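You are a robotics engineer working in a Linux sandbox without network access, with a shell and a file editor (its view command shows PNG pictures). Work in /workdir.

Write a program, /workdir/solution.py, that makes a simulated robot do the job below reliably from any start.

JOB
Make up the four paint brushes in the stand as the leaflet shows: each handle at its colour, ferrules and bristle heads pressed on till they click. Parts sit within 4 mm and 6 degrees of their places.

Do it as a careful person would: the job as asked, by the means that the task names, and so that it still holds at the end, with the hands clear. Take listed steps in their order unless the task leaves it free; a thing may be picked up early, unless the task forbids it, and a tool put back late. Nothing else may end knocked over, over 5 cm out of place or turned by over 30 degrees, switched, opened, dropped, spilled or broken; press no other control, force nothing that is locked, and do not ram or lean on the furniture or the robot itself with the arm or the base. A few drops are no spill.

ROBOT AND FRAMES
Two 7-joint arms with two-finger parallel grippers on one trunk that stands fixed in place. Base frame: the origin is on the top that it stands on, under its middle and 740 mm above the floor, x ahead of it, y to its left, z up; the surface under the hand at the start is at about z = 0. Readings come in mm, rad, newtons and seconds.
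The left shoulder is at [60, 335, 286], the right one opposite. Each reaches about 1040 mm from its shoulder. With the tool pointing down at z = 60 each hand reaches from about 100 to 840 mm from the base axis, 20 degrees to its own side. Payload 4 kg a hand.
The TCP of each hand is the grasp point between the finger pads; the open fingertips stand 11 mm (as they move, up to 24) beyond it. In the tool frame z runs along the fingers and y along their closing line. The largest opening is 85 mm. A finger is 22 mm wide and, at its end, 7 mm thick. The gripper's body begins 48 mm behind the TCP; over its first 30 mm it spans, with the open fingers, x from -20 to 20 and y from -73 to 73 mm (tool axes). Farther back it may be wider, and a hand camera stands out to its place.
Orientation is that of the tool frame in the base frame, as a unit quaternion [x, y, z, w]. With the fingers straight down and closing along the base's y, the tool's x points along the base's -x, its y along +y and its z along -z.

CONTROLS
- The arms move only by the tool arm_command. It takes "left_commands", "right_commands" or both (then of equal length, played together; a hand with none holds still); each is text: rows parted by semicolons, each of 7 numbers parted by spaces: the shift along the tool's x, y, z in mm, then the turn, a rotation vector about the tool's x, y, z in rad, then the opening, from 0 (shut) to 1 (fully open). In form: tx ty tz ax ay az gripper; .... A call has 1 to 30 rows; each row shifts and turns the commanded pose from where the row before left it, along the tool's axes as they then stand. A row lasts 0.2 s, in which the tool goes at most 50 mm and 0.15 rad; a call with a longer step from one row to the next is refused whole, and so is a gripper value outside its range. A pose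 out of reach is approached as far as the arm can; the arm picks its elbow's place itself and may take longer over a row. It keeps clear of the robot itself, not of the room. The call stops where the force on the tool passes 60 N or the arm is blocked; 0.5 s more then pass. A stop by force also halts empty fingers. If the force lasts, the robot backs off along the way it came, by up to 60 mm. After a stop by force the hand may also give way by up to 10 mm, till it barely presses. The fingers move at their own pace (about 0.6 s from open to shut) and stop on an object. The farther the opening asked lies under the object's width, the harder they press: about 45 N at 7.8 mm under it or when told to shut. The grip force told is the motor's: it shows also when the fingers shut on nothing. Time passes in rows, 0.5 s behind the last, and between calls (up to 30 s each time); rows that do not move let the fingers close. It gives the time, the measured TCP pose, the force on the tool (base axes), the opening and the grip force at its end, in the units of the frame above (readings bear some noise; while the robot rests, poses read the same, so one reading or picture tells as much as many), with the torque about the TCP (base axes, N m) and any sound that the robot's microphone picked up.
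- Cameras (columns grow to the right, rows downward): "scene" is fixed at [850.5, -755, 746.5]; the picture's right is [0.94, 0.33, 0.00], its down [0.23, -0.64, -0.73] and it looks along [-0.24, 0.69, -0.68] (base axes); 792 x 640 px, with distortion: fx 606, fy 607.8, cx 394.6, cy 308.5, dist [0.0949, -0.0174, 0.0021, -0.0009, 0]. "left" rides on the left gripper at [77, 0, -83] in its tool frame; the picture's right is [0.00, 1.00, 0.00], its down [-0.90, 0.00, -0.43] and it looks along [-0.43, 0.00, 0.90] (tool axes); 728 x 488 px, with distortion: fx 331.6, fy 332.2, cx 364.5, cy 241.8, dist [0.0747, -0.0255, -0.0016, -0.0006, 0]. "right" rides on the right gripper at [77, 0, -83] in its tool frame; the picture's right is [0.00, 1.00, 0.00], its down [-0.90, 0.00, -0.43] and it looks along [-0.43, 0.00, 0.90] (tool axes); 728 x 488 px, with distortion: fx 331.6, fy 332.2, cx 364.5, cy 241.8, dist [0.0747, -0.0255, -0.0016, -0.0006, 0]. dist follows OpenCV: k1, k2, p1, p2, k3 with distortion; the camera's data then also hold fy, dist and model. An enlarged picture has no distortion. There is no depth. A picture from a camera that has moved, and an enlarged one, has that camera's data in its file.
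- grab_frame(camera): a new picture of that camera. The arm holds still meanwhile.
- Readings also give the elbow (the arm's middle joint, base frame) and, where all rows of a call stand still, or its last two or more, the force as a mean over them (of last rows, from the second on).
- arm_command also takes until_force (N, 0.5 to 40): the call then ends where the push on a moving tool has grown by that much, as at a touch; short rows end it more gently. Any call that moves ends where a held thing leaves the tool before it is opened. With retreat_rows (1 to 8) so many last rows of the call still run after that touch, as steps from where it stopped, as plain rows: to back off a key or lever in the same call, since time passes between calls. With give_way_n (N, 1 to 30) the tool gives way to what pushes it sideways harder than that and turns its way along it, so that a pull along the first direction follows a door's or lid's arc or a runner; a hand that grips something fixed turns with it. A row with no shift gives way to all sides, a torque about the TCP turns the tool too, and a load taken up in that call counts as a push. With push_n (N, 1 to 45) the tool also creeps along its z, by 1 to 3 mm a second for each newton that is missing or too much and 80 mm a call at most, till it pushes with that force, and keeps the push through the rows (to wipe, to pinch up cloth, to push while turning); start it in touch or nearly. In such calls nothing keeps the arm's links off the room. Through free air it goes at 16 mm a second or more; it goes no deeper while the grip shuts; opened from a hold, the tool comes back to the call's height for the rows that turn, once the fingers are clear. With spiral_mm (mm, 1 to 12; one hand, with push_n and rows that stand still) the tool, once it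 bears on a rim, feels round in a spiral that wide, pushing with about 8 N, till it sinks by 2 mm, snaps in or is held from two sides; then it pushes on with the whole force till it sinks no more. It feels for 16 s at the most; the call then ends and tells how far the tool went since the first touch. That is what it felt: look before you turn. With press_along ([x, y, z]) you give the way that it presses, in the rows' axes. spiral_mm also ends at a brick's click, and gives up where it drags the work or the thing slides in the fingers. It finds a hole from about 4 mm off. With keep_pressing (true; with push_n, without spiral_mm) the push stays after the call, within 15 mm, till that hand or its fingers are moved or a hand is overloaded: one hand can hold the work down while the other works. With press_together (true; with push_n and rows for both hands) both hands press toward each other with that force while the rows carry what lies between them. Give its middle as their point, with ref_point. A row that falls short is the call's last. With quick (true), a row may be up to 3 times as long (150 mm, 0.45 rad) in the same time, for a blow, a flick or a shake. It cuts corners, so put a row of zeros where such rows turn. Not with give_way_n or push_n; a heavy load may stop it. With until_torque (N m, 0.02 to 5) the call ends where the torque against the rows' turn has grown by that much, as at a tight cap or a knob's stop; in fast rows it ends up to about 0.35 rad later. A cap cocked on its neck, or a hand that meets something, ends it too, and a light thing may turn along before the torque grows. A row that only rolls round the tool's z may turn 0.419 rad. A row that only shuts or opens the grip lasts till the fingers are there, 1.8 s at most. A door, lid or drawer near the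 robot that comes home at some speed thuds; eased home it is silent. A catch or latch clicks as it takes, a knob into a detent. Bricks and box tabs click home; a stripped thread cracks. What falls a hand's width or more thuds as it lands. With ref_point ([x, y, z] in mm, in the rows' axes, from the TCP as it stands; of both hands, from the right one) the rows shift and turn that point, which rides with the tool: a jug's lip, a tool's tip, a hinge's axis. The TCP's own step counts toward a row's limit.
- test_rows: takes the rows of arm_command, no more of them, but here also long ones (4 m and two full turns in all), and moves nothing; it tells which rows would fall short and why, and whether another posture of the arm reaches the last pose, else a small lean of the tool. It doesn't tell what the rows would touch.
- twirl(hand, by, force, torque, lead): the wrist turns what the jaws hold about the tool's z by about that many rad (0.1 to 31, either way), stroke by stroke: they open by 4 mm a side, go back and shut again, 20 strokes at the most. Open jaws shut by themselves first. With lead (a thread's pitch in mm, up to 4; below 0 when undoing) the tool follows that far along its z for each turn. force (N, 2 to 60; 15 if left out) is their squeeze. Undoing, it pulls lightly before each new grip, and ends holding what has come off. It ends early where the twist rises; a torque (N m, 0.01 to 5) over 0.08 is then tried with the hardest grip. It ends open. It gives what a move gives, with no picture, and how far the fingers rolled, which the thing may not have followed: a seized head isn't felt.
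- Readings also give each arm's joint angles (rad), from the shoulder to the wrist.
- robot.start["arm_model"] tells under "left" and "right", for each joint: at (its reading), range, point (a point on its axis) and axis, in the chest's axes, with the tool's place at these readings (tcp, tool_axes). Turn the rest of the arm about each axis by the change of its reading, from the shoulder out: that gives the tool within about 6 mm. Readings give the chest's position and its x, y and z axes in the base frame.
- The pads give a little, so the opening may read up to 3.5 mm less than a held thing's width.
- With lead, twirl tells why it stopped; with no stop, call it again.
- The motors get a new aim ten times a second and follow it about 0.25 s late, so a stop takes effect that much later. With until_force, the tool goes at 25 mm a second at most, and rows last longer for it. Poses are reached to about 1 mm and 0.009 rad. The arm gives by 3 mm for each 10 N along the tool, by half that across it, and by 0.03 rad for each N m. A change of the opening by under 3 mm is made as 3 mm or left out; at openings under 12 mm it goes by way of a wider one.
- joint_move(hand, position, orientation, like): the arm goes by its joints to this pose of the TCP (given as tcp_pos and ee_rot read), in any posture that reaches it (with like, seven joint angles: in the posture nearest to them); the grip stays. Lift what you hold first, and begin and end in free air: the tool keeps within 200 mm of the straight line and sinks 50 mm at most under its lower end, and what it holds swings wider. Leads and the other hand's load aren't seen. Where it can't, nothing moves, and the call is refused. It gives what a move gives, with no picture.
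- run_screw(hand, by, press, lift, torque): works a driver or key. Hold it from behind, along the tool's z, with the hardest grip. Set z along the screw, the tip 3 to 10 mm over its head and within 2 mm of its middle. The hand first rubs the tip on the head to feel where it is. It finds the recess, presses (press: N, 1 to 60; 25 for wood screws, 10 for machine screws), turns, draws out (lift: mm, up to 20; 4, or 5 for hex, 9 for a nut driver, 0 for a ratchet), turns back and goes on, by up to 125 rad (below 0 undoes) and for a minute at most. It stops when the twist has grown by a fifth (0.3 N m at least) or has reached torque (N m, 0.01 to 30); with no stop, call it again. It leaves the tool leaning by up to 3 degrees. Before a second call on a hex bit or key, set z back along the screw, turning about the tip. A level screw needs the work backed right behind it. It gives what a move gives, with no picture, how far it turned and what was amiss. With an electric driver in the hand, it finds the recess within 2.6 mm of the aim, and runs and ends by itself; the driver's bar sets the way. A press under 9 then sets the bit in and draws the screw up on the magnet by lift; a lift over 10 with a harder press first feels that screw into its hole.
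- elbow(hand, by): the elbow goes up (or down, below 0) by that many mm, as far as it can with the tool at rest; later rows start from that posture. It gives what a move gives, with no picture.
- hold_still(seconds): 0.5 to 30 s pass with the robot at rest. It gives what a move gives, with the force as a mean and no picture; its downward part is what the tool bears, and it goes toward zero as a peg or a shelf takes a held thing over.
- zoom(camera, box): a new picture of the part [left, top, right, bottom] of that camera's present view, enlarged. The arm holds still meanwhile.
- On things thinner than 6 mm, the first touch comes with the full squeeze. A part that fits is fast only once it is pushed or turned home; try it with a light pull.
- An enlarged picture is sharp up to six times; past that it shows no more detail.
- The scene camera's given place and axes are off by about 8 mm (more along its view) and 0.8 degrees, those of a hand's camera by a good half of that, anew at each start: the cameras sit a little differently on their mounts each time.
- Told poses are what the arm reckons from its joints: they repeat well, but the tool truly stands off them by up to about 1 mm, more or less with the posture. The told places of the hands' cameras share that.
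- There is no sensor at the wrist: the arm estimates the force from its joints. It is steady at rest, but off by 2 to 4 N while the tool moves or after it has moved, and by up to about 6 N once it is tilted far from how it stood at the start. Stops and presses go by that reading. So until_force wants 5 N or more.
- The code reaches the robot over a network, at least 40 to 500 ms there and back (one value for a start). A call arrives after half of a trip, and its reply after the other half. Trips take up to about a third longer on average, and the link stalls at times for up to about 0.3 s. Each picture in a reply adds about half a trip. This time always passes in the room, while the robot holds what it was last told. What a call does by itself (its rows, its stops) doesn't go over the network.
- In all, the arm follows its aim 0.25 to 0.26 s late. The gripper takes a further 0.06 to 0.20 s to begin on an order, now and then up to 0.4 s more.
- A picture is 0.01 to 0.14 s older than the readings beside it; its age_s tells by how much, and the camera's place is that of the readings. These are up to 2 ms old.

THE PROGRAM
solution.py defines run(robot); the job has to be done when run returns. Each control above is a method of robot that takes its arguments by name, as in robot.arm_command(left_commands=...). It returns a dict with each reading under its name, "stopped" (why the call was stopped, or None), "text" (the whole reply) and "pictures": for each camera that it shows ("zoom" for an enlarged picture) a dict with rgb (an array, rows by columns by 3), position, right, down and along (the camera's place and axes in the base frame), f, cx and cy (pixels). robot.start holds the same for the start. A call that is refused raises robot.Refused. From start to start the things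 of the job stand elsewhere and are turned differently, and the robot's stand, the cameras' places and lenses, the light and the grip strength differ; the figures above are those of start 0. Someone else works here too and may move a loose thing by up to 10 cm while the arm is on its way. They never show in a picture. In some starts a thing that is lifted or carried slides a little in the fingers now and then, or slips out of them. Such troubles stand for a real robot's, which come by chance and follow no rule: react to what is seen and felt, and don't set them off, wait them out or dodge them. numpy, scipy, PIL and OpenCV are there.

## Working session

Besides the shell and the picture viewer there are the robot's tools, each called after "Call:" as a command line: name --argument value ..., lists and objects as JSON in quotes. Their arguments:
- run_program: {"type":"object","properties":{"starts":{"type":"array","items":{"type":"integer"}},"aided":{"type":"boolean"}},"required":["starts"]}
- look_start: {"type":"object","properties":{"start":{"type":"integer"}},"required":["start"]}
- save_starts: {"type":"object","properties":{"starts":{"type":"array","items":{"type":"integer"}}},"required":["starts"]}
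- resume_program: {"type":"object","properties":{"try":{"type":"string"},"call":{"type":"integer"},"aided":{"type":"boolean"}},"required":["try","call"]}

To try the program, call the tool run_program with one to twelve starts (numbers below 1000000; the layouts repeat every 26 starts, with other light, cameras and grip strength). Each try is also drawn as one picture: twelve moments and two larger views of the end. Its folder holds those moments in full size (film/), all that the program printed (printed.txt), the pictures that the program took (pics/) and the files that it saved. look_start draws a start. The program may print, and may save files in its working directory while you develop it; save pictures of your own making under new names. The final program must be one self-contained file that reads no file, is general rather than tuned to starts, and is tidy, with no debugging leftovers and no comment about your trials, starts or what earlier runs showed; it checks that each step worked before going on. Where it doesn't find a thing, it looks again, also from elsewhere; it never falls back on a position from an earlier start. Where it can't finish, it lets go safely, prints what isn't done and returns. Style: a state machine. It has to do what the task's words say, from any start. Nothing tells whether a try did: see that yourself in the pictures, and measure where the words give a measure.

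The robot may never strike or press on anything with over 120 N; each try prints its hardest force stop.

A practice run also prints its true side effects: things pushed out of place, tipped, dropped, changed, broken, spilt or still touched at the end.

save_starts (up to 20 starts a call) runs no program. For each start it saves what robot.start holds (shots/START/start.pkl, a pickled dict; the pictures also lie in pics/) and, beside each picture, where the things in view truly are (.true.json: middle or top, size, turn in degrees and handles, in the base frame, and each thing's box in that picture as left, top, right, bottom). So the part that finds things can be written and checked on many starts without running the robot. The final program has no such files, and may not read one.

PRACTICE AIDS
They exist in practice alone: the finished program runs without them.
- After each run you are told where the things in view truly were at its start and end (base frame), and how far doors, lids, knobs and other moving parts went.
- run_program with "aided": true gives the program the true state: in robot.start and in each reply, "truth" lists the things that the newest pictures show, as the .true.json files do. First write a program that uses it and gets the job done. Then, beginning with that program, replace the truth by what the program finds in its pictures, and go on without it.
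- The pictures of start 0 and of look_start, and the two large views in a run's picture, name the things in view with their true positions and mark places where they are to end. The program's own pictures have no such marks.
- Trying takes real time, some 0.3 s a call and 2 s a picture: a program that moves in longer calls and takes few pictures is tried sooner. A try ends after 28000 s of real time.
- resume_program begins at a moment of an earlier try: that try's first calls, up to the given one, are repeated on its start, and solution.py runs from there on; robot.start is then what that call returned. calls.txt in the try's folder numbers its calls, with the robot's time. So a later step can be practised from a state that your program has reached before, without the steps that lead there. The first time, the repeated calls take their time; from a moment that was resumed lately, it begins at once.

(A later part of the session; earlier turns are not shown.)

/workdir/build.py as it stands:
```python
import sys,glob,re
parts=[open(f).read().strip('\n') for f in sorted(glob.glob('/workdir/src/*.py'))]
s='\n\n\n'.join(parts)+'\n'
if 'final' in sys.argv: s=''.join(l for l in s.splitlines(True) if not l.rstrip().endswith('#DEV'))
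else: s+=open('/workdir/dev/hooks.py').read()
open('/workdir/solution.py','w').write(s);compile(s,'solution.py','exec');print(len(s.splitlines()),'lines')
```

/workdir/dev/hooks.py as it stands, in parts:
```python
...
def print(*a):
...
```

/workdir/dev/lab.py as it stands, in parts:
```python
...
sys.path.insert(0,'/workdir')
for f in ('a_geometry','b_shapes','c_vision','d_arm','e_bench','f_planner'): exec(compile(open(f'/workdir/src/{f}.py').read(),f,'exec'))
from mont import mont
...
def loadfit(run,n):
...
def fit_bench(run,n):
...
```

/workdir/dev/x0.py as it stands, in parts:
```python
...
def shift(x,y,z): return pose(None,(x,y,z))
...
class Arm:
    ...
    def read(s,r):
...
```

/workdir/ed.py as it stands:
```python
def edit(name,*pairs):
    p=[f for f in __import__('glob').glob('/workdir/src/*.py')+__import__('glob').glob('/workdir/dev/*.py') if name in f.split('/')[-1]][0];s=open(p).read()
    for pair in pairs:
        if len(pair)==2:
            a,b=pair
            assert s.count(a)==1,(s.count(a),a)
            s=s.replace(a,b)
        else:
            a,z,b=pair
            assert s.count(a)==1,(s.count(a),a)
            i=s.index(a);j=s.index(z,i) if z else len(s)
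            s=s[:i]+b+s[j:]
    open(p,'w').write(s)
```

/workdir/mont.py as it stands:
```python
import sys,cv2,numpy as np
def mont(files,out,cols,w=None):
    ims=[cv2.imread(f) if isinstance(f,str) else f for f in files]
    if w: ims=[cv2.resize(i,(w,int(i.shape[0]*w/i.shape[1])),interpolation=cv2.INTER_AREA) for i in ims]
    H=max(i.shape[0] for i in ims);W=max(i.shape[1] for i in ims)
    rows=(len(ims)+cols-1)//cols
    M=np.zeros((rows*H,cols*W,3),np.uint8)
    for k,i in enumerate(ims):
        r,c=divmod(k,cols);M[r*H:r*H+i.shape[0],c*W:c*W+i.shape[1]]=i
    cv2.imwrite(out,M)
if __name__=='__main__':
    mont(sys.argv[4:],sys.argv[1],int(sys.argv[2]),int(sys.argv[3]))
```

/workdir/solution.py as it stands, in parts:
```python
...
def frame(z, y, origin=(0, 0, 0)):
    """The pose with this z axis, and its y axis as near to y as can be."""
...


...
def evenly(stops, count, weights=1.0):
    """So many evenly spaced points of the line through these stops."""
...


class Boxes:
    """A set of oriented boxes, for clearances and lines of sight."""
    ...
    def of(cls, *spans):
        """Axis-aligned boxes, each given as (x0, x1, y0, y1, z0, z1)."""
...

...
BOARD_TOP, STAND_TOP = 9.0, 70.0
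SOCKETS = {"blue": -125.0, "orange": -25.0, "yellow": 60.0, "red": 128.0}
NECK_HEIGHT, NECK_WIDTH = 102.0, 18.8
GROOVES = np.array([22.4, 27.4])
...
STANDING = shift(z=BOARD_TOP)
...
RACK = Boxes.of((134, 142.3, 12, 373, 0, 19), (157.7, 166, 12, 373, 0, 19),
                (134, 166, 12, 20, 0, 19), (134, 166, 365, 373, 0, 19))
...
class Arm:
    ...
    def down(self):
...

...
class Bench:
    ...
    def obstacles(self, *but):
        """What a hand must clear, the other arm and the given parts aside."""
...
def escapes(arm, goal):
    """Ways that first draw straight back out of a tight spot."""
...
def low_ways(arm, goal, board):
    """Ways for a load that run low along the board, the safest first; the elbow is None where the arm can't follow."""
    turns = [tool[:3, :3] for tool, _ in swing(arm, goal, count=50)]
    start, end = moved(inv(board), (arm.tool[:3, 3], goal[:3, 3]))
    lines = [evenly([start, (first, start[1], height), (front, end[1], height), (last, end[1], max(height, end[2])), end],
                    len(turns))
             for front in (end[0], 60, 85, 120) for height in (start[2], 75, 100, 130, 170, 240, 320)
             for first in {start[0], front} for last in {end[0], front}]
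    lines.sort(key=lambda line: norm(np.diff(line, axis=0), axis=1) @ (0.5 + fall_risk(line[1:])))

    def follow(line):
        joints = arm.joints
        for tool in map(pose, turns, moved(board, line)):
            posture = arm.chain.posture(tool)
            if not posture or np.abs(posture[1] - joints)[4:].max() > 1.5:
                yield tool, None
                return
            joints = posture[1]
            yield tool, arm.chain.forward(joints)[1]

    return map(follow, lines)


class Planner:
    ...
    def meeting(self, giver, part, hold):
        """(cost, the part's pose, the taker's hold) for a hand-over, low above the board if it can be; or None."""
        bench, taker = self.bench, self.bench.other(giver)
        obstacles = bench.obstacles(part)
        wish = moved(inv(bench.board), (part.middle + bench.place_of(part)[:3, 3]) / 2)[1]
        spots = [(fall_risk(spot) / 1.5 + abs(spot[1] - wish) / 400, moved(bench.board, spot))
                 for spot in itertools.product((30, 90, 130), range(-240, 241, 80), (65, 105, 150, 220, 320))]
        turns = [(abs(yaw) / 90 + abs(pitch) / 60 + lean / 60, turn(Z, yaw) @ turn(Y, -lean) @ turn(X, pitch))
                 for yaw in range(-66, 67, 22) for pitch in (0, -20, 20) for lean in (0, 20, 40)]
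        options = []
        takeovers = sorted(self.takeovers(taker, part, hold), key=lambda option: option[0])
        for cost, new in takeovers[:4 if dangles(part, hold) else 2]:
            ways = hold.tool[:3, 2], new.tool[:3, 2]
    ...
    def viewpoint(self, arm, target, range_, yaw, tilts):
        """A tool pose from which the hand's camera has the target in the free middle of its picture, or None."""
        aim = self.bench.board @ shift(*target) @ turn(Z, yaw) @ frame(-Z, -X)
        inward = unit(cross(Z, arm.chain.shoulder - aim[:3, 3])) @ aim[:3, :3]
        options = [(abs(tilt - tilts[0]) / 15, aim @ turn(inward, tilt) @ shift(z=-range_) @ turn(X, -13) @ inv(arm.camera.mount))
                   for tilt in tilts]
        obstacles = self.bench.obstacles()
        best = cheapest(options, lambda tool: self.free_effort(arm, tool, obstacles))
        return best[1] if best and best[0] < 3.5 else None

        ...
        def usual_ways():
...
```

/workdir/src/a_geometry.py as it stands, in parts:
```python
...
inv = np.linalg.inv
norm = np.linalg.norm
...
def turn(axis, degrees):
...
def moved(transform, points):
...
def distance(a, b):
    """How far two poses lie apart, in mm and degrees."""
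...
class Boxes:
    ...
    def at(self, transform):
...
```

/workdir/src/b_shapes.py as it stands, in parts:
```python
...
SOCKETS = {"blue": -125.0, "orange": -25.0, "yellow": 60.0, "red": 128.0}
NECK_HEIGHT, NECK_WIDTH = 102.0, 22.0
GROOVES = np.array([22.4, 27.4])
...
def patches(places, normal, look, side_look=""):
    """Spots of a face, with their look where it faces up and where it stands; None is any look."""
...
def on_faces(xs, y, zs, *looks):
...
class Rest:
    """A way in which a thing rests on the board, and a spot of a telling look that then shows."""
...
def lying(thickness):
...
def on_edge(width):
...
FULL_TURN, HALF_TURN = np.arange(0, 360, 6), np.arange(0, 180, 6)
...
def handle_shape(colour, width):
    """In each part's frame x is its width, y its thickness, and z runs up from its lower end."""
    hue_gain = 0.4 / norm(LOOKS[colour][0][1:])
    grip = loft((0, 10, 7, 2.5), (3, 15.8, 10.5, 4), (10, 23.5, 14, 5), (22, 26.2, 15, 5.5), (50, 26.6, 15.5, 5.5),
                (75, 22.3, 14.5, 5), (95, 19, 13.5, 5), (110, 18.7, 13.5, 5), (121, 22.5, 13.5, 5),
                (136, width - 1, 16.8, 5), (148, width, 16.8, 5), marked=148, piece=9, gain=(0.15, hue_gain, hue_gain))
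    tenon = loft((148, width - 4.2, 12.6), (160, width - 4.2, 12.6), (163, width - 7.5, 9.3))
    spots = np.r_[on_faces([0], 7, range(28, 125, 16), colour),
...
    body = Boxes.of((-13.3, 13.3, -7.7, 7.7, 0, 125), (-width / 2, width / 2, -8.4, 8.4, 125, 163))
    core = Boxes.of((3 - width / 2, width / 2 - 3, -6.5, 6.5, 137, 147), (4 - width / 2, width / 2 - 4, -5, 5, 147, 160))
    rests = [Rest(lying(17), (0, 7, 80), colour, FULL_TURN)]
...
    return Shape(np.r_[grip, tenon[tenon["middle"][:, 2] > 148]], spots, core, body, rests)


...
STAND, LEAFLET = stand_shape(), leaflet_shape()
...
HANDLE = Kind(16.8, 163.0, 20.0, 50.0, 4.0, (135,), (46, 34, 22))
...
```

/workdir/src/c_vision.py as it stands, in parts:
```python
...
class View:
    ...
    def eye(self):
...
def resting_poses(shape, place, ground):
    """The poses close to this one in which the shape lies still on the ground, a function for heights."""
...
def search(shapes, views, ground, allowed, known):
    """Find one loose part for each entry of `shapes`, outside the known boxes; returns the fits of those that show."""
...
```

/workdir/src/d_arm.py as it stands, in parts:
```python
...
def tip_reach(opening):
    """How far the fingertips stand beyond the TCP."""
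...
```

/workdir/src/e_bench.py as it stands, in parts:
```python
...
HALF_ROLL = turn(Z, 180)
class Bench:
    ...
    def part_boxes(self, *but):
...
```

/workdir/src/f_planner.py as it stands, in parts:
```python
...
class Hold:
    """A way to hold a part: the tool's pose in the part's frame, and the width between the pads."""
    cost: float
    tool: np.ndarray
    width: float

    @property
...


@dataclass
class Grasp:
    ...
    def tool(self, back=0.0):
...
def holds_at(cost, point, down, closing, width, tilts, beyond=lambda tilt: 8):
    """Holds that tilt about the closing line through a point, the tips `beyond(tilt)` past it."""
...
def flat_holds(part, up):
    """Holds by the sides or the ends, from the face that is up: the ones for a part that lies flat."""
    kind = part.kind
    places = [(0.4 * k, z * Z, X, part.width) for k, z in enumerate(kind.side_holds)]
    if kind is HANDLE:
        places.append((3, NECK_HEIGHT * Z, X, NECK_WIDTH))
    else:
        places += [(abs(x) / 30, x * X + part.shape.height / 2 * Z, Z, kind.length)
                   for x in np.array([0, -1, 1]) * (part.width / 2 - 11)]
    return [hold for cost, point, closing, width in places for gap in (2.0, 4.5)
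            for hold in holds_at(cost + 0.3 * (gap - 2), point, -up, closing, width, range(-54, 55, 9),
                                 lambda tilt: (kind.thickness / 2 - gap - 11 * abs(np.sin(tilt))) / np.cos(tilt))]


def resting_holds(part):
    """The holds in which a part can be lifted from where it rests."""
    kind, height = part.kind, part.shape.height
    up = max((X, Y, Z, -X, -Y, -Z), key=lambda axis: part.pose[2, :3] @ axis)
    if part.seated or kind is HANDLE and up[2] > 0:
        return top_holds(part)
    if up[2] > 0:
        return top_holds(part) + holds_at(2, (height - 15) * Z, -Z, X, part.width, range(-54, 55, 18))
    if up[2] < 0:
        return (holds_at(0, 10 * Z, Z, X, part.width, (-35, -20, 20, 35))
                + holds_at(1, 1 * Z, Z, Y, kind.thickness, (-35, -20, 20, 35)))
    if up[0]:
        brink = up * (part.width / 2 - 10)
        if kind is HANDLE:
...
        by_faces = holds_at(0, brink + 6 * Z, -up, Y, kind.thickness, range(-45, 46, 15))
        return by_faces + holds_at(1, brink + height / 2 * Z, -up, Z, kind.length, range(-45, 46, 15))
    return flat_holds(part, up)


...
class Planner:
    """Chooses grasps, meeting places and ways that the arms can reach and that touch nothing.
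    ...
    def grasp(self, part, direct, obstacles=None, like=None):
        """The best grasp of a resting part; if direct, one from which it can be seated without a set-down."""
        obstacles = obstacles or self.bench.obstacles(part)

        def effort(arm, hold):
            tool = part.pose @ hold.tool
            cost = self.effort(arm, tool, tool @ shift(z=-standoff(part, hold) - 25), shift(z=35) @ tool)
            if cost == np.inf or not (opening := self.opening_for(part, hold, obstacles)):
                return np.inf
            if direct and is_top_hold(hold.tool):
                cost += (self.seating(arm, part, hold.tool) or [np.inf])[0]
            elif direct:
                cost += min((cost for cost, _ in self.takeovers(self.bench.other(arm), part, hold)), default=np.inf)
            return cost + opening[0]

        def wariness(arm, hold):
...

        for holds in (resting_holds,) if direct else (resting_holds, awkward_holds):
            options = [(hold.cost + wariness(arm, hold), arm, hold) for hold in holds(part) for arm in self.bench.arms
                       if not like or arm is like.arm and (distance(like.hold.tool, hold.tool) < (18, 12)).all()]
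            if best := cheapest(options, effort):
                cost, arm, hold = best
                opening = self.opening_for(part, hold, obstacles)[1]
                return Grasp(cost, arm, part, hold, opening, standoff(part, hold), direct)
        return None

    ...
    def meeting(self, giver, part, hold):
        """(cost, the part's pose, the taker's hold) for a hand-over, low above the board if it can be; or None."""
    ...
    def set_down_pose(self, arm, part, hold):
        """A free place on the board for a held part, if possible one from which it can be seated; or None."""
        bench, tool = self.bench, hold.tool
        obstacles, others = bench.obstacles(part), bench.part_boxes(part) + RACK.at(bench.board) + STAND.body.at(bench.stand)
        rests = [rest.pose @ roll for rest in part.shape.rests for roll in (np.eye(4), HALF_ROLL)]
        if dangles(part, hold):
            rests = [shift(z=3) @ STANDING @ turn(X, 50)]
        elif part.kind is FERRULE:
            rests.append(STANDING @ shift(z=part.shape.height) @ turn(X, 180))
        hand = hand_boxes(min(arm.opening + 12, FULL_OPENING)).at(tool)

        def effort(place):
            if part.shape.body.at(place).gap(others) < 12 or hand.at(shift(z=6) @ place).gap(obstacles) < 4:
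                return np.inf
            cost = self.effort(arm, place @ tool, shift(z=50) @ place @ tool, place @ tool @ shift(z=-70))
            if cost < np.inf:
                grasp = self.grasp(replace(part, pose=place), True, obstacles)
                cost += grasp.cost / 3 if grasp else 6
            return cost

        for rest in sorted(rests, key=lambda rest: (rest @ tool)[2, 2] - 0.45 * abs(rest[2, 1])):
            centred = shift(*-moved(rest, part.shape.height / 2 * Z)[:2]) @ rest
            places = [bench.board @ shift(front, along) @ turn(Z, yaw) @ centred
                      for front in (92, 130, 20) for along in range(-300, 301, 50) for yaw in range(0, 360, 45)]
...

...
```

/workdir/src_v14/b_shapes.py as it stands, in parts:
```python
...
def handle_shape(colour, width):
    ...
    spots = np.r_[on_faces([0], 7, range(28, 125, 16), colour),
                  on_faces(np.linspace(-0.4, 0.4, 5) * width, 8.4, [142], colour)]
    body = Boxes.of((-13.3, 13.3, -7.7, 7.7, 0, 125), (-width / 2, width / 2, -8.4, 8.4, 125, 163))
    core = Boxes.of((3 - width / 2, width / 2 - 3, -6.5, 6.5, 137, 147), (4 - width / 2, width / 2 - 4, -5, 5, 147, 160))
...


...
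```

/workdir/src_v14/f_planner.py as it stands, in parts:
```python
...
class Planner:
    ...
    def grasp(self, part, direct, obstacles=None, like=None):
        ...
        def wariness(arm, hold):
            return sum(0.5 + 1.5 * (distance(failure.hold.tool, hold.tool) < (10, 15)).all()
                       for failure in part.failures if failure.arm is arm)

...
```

```bash
cd /workdir && cat > /tmp/e1.py <<'E'
from ed import edit
edit('b_shapes',
('102.0, 18.8','102.0, 22.0'),
('''                  on_faces(np.linspace(-0.4, 0.4, 5) * width, 8.4, [142], colour)]
''','''                  on_faces(np.linspace(-0.4, 0.4, 5) * width, 8.4, [142], colour),
                  patches([(13, 0, z) for z in (25, 40, 55)], X, colour, None),
                  patches([(-13, 0, z) for z in (25, 40, 55)], -X, colour, None)]
'''),
('''    rests = [Rest(lying(17), (0, 7, 80), colour, FULL_TURN)]
''','''    rests = [Rest(lying(17), (0, 7, 80), colour, FULL_TURN)]
    if width < 35:
        rests.append(Rest(on_edge(width), (13, 0, 45), colour, FULL_TURN))
'''),
)
edit('f_planner',
('''            return sum(0.5 + 1.5 * (distance(failure''','''        for holds in (resting''','''            return sum(0.5 * (failure.arm is arm) + 0.7 * (norm(failure.hold.spot - hold.spot) < 10)
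                       + (distance(failure.hold.tool, hold.tool) < (10, 15)).all() for failure in part.failures)

'''),
('''    tool: np.ndarray
    width: float

''','''    tool: np.ndarray
    width: float

    @property
    def spot(self):
        """The point of the part that lies between the pads."""
        return moved(self.tool, (tip_reach(self.width) - 7) * Z)

'''),
('''        by_faces = holds_at(0, brink + 6 * Z''','''        return by_faces + ''','''        if kind is HANDLE:
            return [hold for z in kind.side_holds for hold in holds_at(0, 3 * up + z * Z, -up, Y, 15.5, range(-45, 46, 15))]
        by_faces = holds_at(0, brink + 6 * Z, -up, Y, kind.thickness, range(-45, 46, 15))
'''),
('''        rests = [rest.pose @ roll for rest in part.shape.rests for roll in (np.eye(4), HALF_ROLL)]
''','''        rests = [rest.pose @ roll for rest in part.shape.rests for roll in (np.eye(4), HALF_ROLL)]
'''),
)
E
PYTHONPATH=. python /tmp/e1.py; sed -n '68,98p' src/f_planner.py; cat > /tmp/a.py <<'E'
exec(open('/workdir/dev/lab.py').read())
d=loadfit('027_start1001',31);b=fit_bench('027_start1001',31);p=b.N['red handle']
for f in search([p.shape],d['V'],b.ground,b.on_table,b.part_boxes(p)): print(f.merit,(inv(b.board)@f.pose)[:3].T,moved(inv(b.board)@f.pose,81*Z));p.pose=f.pose
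P=Planner(b);b.leaflet=LEAFLET.body.at(shift(-192,-15))
for direct in (True,False):
    g=P.grasp(p,direct);print(g and (g.cost,g.hold.spot,g.hold.tool[:3,2]))
b.N['yellow handle'].pose=None
for yaw in (0,45,90):
  for w in ('red','blue'):
    p=b.N[w+' handle'];p.seated=False;p.pose=b.board@shift(95,-50)@turn(Z,yaw)@on_edge(p.shape.width)@shift(z=-81)
    for q in b.parts:
        if q is not p and not q.seated: q.pose=None
    p.pose=resting_poses(p.shape,p.pose,b.ground)[0]
    g=P.grasp(p,True) or P.grasp(p,False);print(w,yaw,g and (g.direct,g.cost,g.hold.spot,bool(P.meeting(g.arm,p,g.hold)),P.set_down_pose(g.arm,p,g.hold) is not None))
E
python /tmp/a.py
```

```text
        places += [(abs(x) / 30, x * X + part.shape.height / 2 * Z, Z, kind.length)
                   for x in np.array([0, -1, 1]) * (part.width / 2 - 11)]
    return [hold for cost, point, closing, width in places for gap in (2.0, 4.5)
            for hold in holds_at(cost + 0.3 * (gap - 2), point, -up, closing, width, range(-54, 55, 9),
                                 lambda tilt: (kind.thickness / 2 - gap - 11 * abs(np.sin(tilt))) / np.cos(tilt))]


def resting_holds(part):
    """The holds in which a part can be lifted from where it rests."""
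    kind, height = part.kind, part.shape.height
    up = max((X, Y, Z, -X, -Y, -Z), key=lambda axis: part.pose[2, :3] @ axis)
    if part.seated or kind is HANDLE and up[2] > 0:
        return top_holds(part)
    if up[2] > 0:
        return top_holds(part) + holds_at(2, (height - 15) * Z, -Z, X, part.width, range(-54, 55, 18))
    if up[2] < 0:
        return (holds_at(0, 10 * Z, Z, X, part.width, (-35, -20, 20, 35))
                + holds_at(1, 1 * Z, Z, Y, kind.thickness, (-35, -20, 20, 35)))
    if up[0]:
        brink = up * (part.width / 2 - 10)
        if kind is HANDLE:
            return [hold for z in kind.side_holds for hold in holds_at(0, 3 * up + z * Z, -up, Y, 15.5, range(-45, 46, 15))]
        by_faces = holds_at(0, brink + 6 * Z, -up, Y, kind.thickness, range(-45, 46, 15))
        return by_faces + holds_at(1, brink + height / 2 * Z, -up, Z, kind.length, range(-45, 46, 15))
    return flat_holds(part, up)


def awkward_holds(part):
    """The resting holds set off the middle or leaning aside, for a part that lies close against something."""
    changes = [shift(x=6), shift(x=-6)] + [turn(X, lean) @ shift(z=-abs(lean) / 6) for lean in (-16, -8, 8, 16)]
    return [Hold(hold.cost, hold.tool @ pads @ change @ inv(pads), hold.width) for hold in resting_holds(part)
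0.6015038738495865 [[ -0.     0.     1.  ]
 [ -1.     0.05  -0.  ]
 [ -0.05  -1.     0.  ]
 [-59.93 143.98  22.89]] [-64.06  63.09  23.15]
None
None
red 0 (True, np.float64(2.358703080504444), array([ 2.03,  0.  , 45.74]), True, True)
blue 0 (True, np.float64(3.035841224046228), array([ 2.13,  0.  , 45.5 ]), True, False)
red 45 (True, np.float64(1.5841821426151053), array([ 2.03,  0.  , 45.74]), True, True)
blue 45 (True, np.float64(2.025120651435143), array([ 2.03,  0.  , 45.74]), True, False)
red 90 (True, np.float64(1.6591086475643353), array([ 2.,  0., 46.]), True, True)
blue 90 (True, np.float64(0.6710348636872142), array([ 2.,  0., 22.]), True, False)
```

```bash
cd /workdir && cat > /tmp/e1.py <<'E'
from ed import edit
edit('b_shapes',
('''    rests = [Rest(lying(17), (0, 7, 80), colour, FULL_TURN)]
    if width < 35:
        rests.append(Rest(on_edge(width), (13, 0, 45), colour, FULL_TURN))
''','''    rests = [Rest(lying(17), (0, 7, 80), colour, FULL_TURN), Rest(on_edge(width), (13, 0, 45), colour, FULL_TURN)]
'''))
E
PYTHONPATH=. python /tmp/e1.py; python build.py final; awk 'length>120{print FILENAME":"FNR": "length": "$0}' src/*.py | grep -v '#DEV'; python - <<'E'
import re,collections,ast
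s=open('/workdir/solution.py').read();c=collections.Counter(re.findall(r'[A-Za-z_]\w*',s))
t=ast.parse(s);names=set()
for n in ast.walk(t):
    if isinstance(n,(ast.FunctionDef,ast.ClassDef)): names.add(n.name)
    if isinstance(n,ast.Name) and isinstance(n.ctx,ast.Store): names.add(n.id)
    if isinstance(n,ast.alias): names.add(n.asname or n.name)
    if isinstance(n,ast.arg): names.add(n.arg)
print([n for n in names if c[n]==1 and n.upper() not in c])
for f in ast.walk(t):
    if isinstance(f,ast.FunctionDef):
        st={n.id for n in ast.walk(f) if isinstance(n,ast.Name) and isinstance(n.ctx,ast.Store)}|{a.arg for a in f.args.args}
        ld={n.id for n in ast.walk(f) if isinstance(n,ast.Name) and isinstance(n.ctx,ast.Load)}
        if st-ld-{'_','self','cls'}: print(f.name,st-ld)
E
grep -n "dev_\|DEV\|truth" solution.py
```

```text
2308 lines
src/a_geometry.py:103: 122:     return np.column_stack([np.interp(np.linspace(0, marks[-1], count), marks, column) for column in np.transpose(stops)])
src/b_shapes.py:155: 121:     core = Boxes.of((3 - width / 2, width / 2 - 3, -6.5, 6.5, 137, 147), (4 - width / 2, width / 2 - 4, -5, 5, 147, 160))
src/b_shapes.py:180: 123:     spots = np.r_[on_faces(xs, 6.2, (11, 15), "plug", "plug side"), on_faces(xs, 6.2, (24, 42), "bristle", "bristle side"),
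src/b_shapes.py:185: 121:     rests = [Rest(lying(12.5), (0, 6.2, 11), "plug", FULL_TURN), Rest(STANDING, (0, 4.9, 56), "bristle side", FULL_TURN),
src/c_vision.py:310: 125:     distinct = [plane for k, plane in enumerate(planes) if (norm((planes[:k] - plane) * (25, 25, 0, 1), axis=1) > 1.5).all()]
src/e_bench.py:72: 121:         return Boxes.of((-half_depth, half_depth, -half_length, half_length, 9, 30)).at(self.board @ shift(front, along))
src/e_bench.py:124: 123:         """Set the scene camera so that it sees the stand where the hands' cameras do: roughly, then by the whole board."""
src/e_bench.py:211: 127:         changes = [(abs(angle), pads @ turn(Y, angle) @ inv(pads)) for angle in (0, -7, 7, -15, 15, -25, 25, -37, 37, -50, 50)]
src/f_planner.py:89: 124:             return [hold for z in kind.side_holds for hold in holds_at(0, 3 * up + z * Z, -up, Y, 15.5, range(-45, 46, 15))]
src/f_planner.py:175: 122:     lines = [evenly([start, (first, start[1], height), (front, end[1], height), (last, end[1], max(height, end[2])), end],
src/f_planner.py:240: 125:         """(cost, hold) for each way in which the taker can take a part over to seat it or, if it dangles, to lay it down."""
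src/f_planner.py:313: 124:             facing = frame(-Z, taker.side * Y) @ inv(frame(ways[0] + ways[1], ways[0] - ways[1], part.shape.height / 2 * Z))
src/f_planner.py:335: 125:         obstacles, others = bench.obstacles(part), bench.part_boxes(part) + RACK.at(bench.board) + STAND.body.at(bench.stand)
src/f_planner.py:365: 130:         options = [(abs(tilt - tilts[0]) / 15, aim @ turn(inward, tilt) @ shift(z=-range_) @ turn(X, -13) @ inv(arm.camera.mount))
src/f_planner.py:429: 124:         for wanted, widening, ways in ((berth, 0.2, usual_ways()), (10, 0.2, usual_ways()), (10, 0.04, escapes(arm, goal))):
['__add__']
```

```bash
cd /workdir && cat > /tmp/e1.py <<'E'
from ed import edit
edit('a_geometry',
('''    return np.column_stack([np.interp(np.linspace(0, marks[-1], count), marks, column) for column in np.transpose(stops)])
''','''    wanted = np.linspace(0, marks[-1], count)
    return np.column_stack([np.interp(wanted, marks, column) for column in np.transpose(stops)])
'''))
edit('b_shapes',
('''137, 147), (4 - width''','''137, 147),
                    (4 - width'''),
('''"plug", "plug side"), on_faces(''','''"plug", "plug side"),
                  on_faces('''),
('''"plug", FULL_TURN), Rest(STANDING''','''"plug", FULL_TURN),
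             Rest(STANDING'''))
edit('c_vision',
('''    distinct = [plane for k, plane in enumerate(planes) if (norm''','''    distinct = [plane for k, plane in enumerate(planes)
                if (norm'''))
edit('e_bench',
('''        return Boxes.of((-half_depth, half_depth, -half_length, half_length, 9, 30)).at(self.board @ shift(front, along))
''','''        slab = Boxes.of((-half_depth, half_depth, -half_length, half_length, BOARD_TOP, 30))
        return slab.at(self.board @ shift(front, along))
'''),
('''"""Set the scene camera so that it sees the stand where the hands' cameras do: roughly, then by the whole board."""''',
 '''"""Make the scene camera see the stand where the hands' cameras do: roughly, then by the whole board."""'''),
('''@ inv(pads)) for angle in (0''','''@ inv(pads))
                   for angle in (0'''))
edit('f_planner',
('''for z in kind.side_holds for hold in holds_at(0, 3''','''for z in kind.side_holds
                    for hold in holds_at(0, 3'''),
('''    lines = [evenly([start, (first''','''             for front in (end[0], 60''','''    lines = [evenly([start, (first, start[1], height), (front, end[1], height),
                     (last, end[1], max(height, end[2])), end], len(turns))
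'''),
('''"""(cost, hold) for each way in which the taker can take a part over to seat it or, if it dangles, to lay it down."""''',
 '''"""(cost, hold) for each way to take a part over: to seat it or, if it dangles, to lay it down."""'''),
('''            facing = frame(-Z, taker.side * Y) @ inv(frame(ways[0] + ways[1], ways[0] - ways[1], part.shape.height / 2 * Z))
''','''            between_hands = frame(ways[0] + ways[1], ways[0] - ways[1], part.shape.height / 2 * Z)
            facing = frame(-Z, taker.side * Y) @ inv(between_hands)
'''),
('''        obstacles, others = bench.obstacles(part), bench.part_boxes(part) + RACK''','''        obstacles = bench.obstacles(part)
        others = bench.part_boxes(part) + RACK'''),
('''        options = [(abs(tilt - tilts[0]) / 15''','''        obstacles = self.bench.obstacles()
''','''        tool = shift(z=-range_) @ turn(X, -13) @ inv(arm.camera.mount)
        options = [(abs(tilt - tilts[0]) / 15, aim @ turn(inward, tilt) @ tool) for tilt in tilts]
'''),
('''        for wanted, widening, ways in ((berth, 0.2, usual_ways()), (10, 0.2, usual_ways()), (10, 0.04, escapes(arm, goal))):
''','''        rounds = (berth, 0.2, usual_ways()), (10, 0.2, usual_ways()), (10, 0.04, escapes(arm, goal))
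        for wanted, widening, ways in rounds:
'''))
E
PYTHONPATH=. python /tmp/e1.py; awk 'length>120{print FILENAME":"FNR}' src/*.py; python build.py final; cp solution.py final_v28.py; python build.py; grep -n "^DROPS\|^FAULTS\|^NEAR" solution.py; python dev/t16.py 12 > o1.txt 2>&1 & python dev/t16.py 13; wait; cat o1.txt
```

```text
2319 lines
2436 lines
2386:DROPS=0
2397:FAULTS=0
2406:FAULTS2=0
2421:NEAR=0
13 | 60s | yaw 0 | [6, 6] | 78 | len 6508 risk 4.74 | gaps | [102.  43.  86.] | q2 -0.09 | [150, 105, 105, 150, 105, 150, 105, 105, 105]
12 | 81s | yaw 0 | [6, 6] | 82 | len 6298 risk 4.63 | gaps | [102.  38.  86.] | q2 -0.09 | [150, 105, 105, 150, 150, 105, 105, 150, 105, 105]
```

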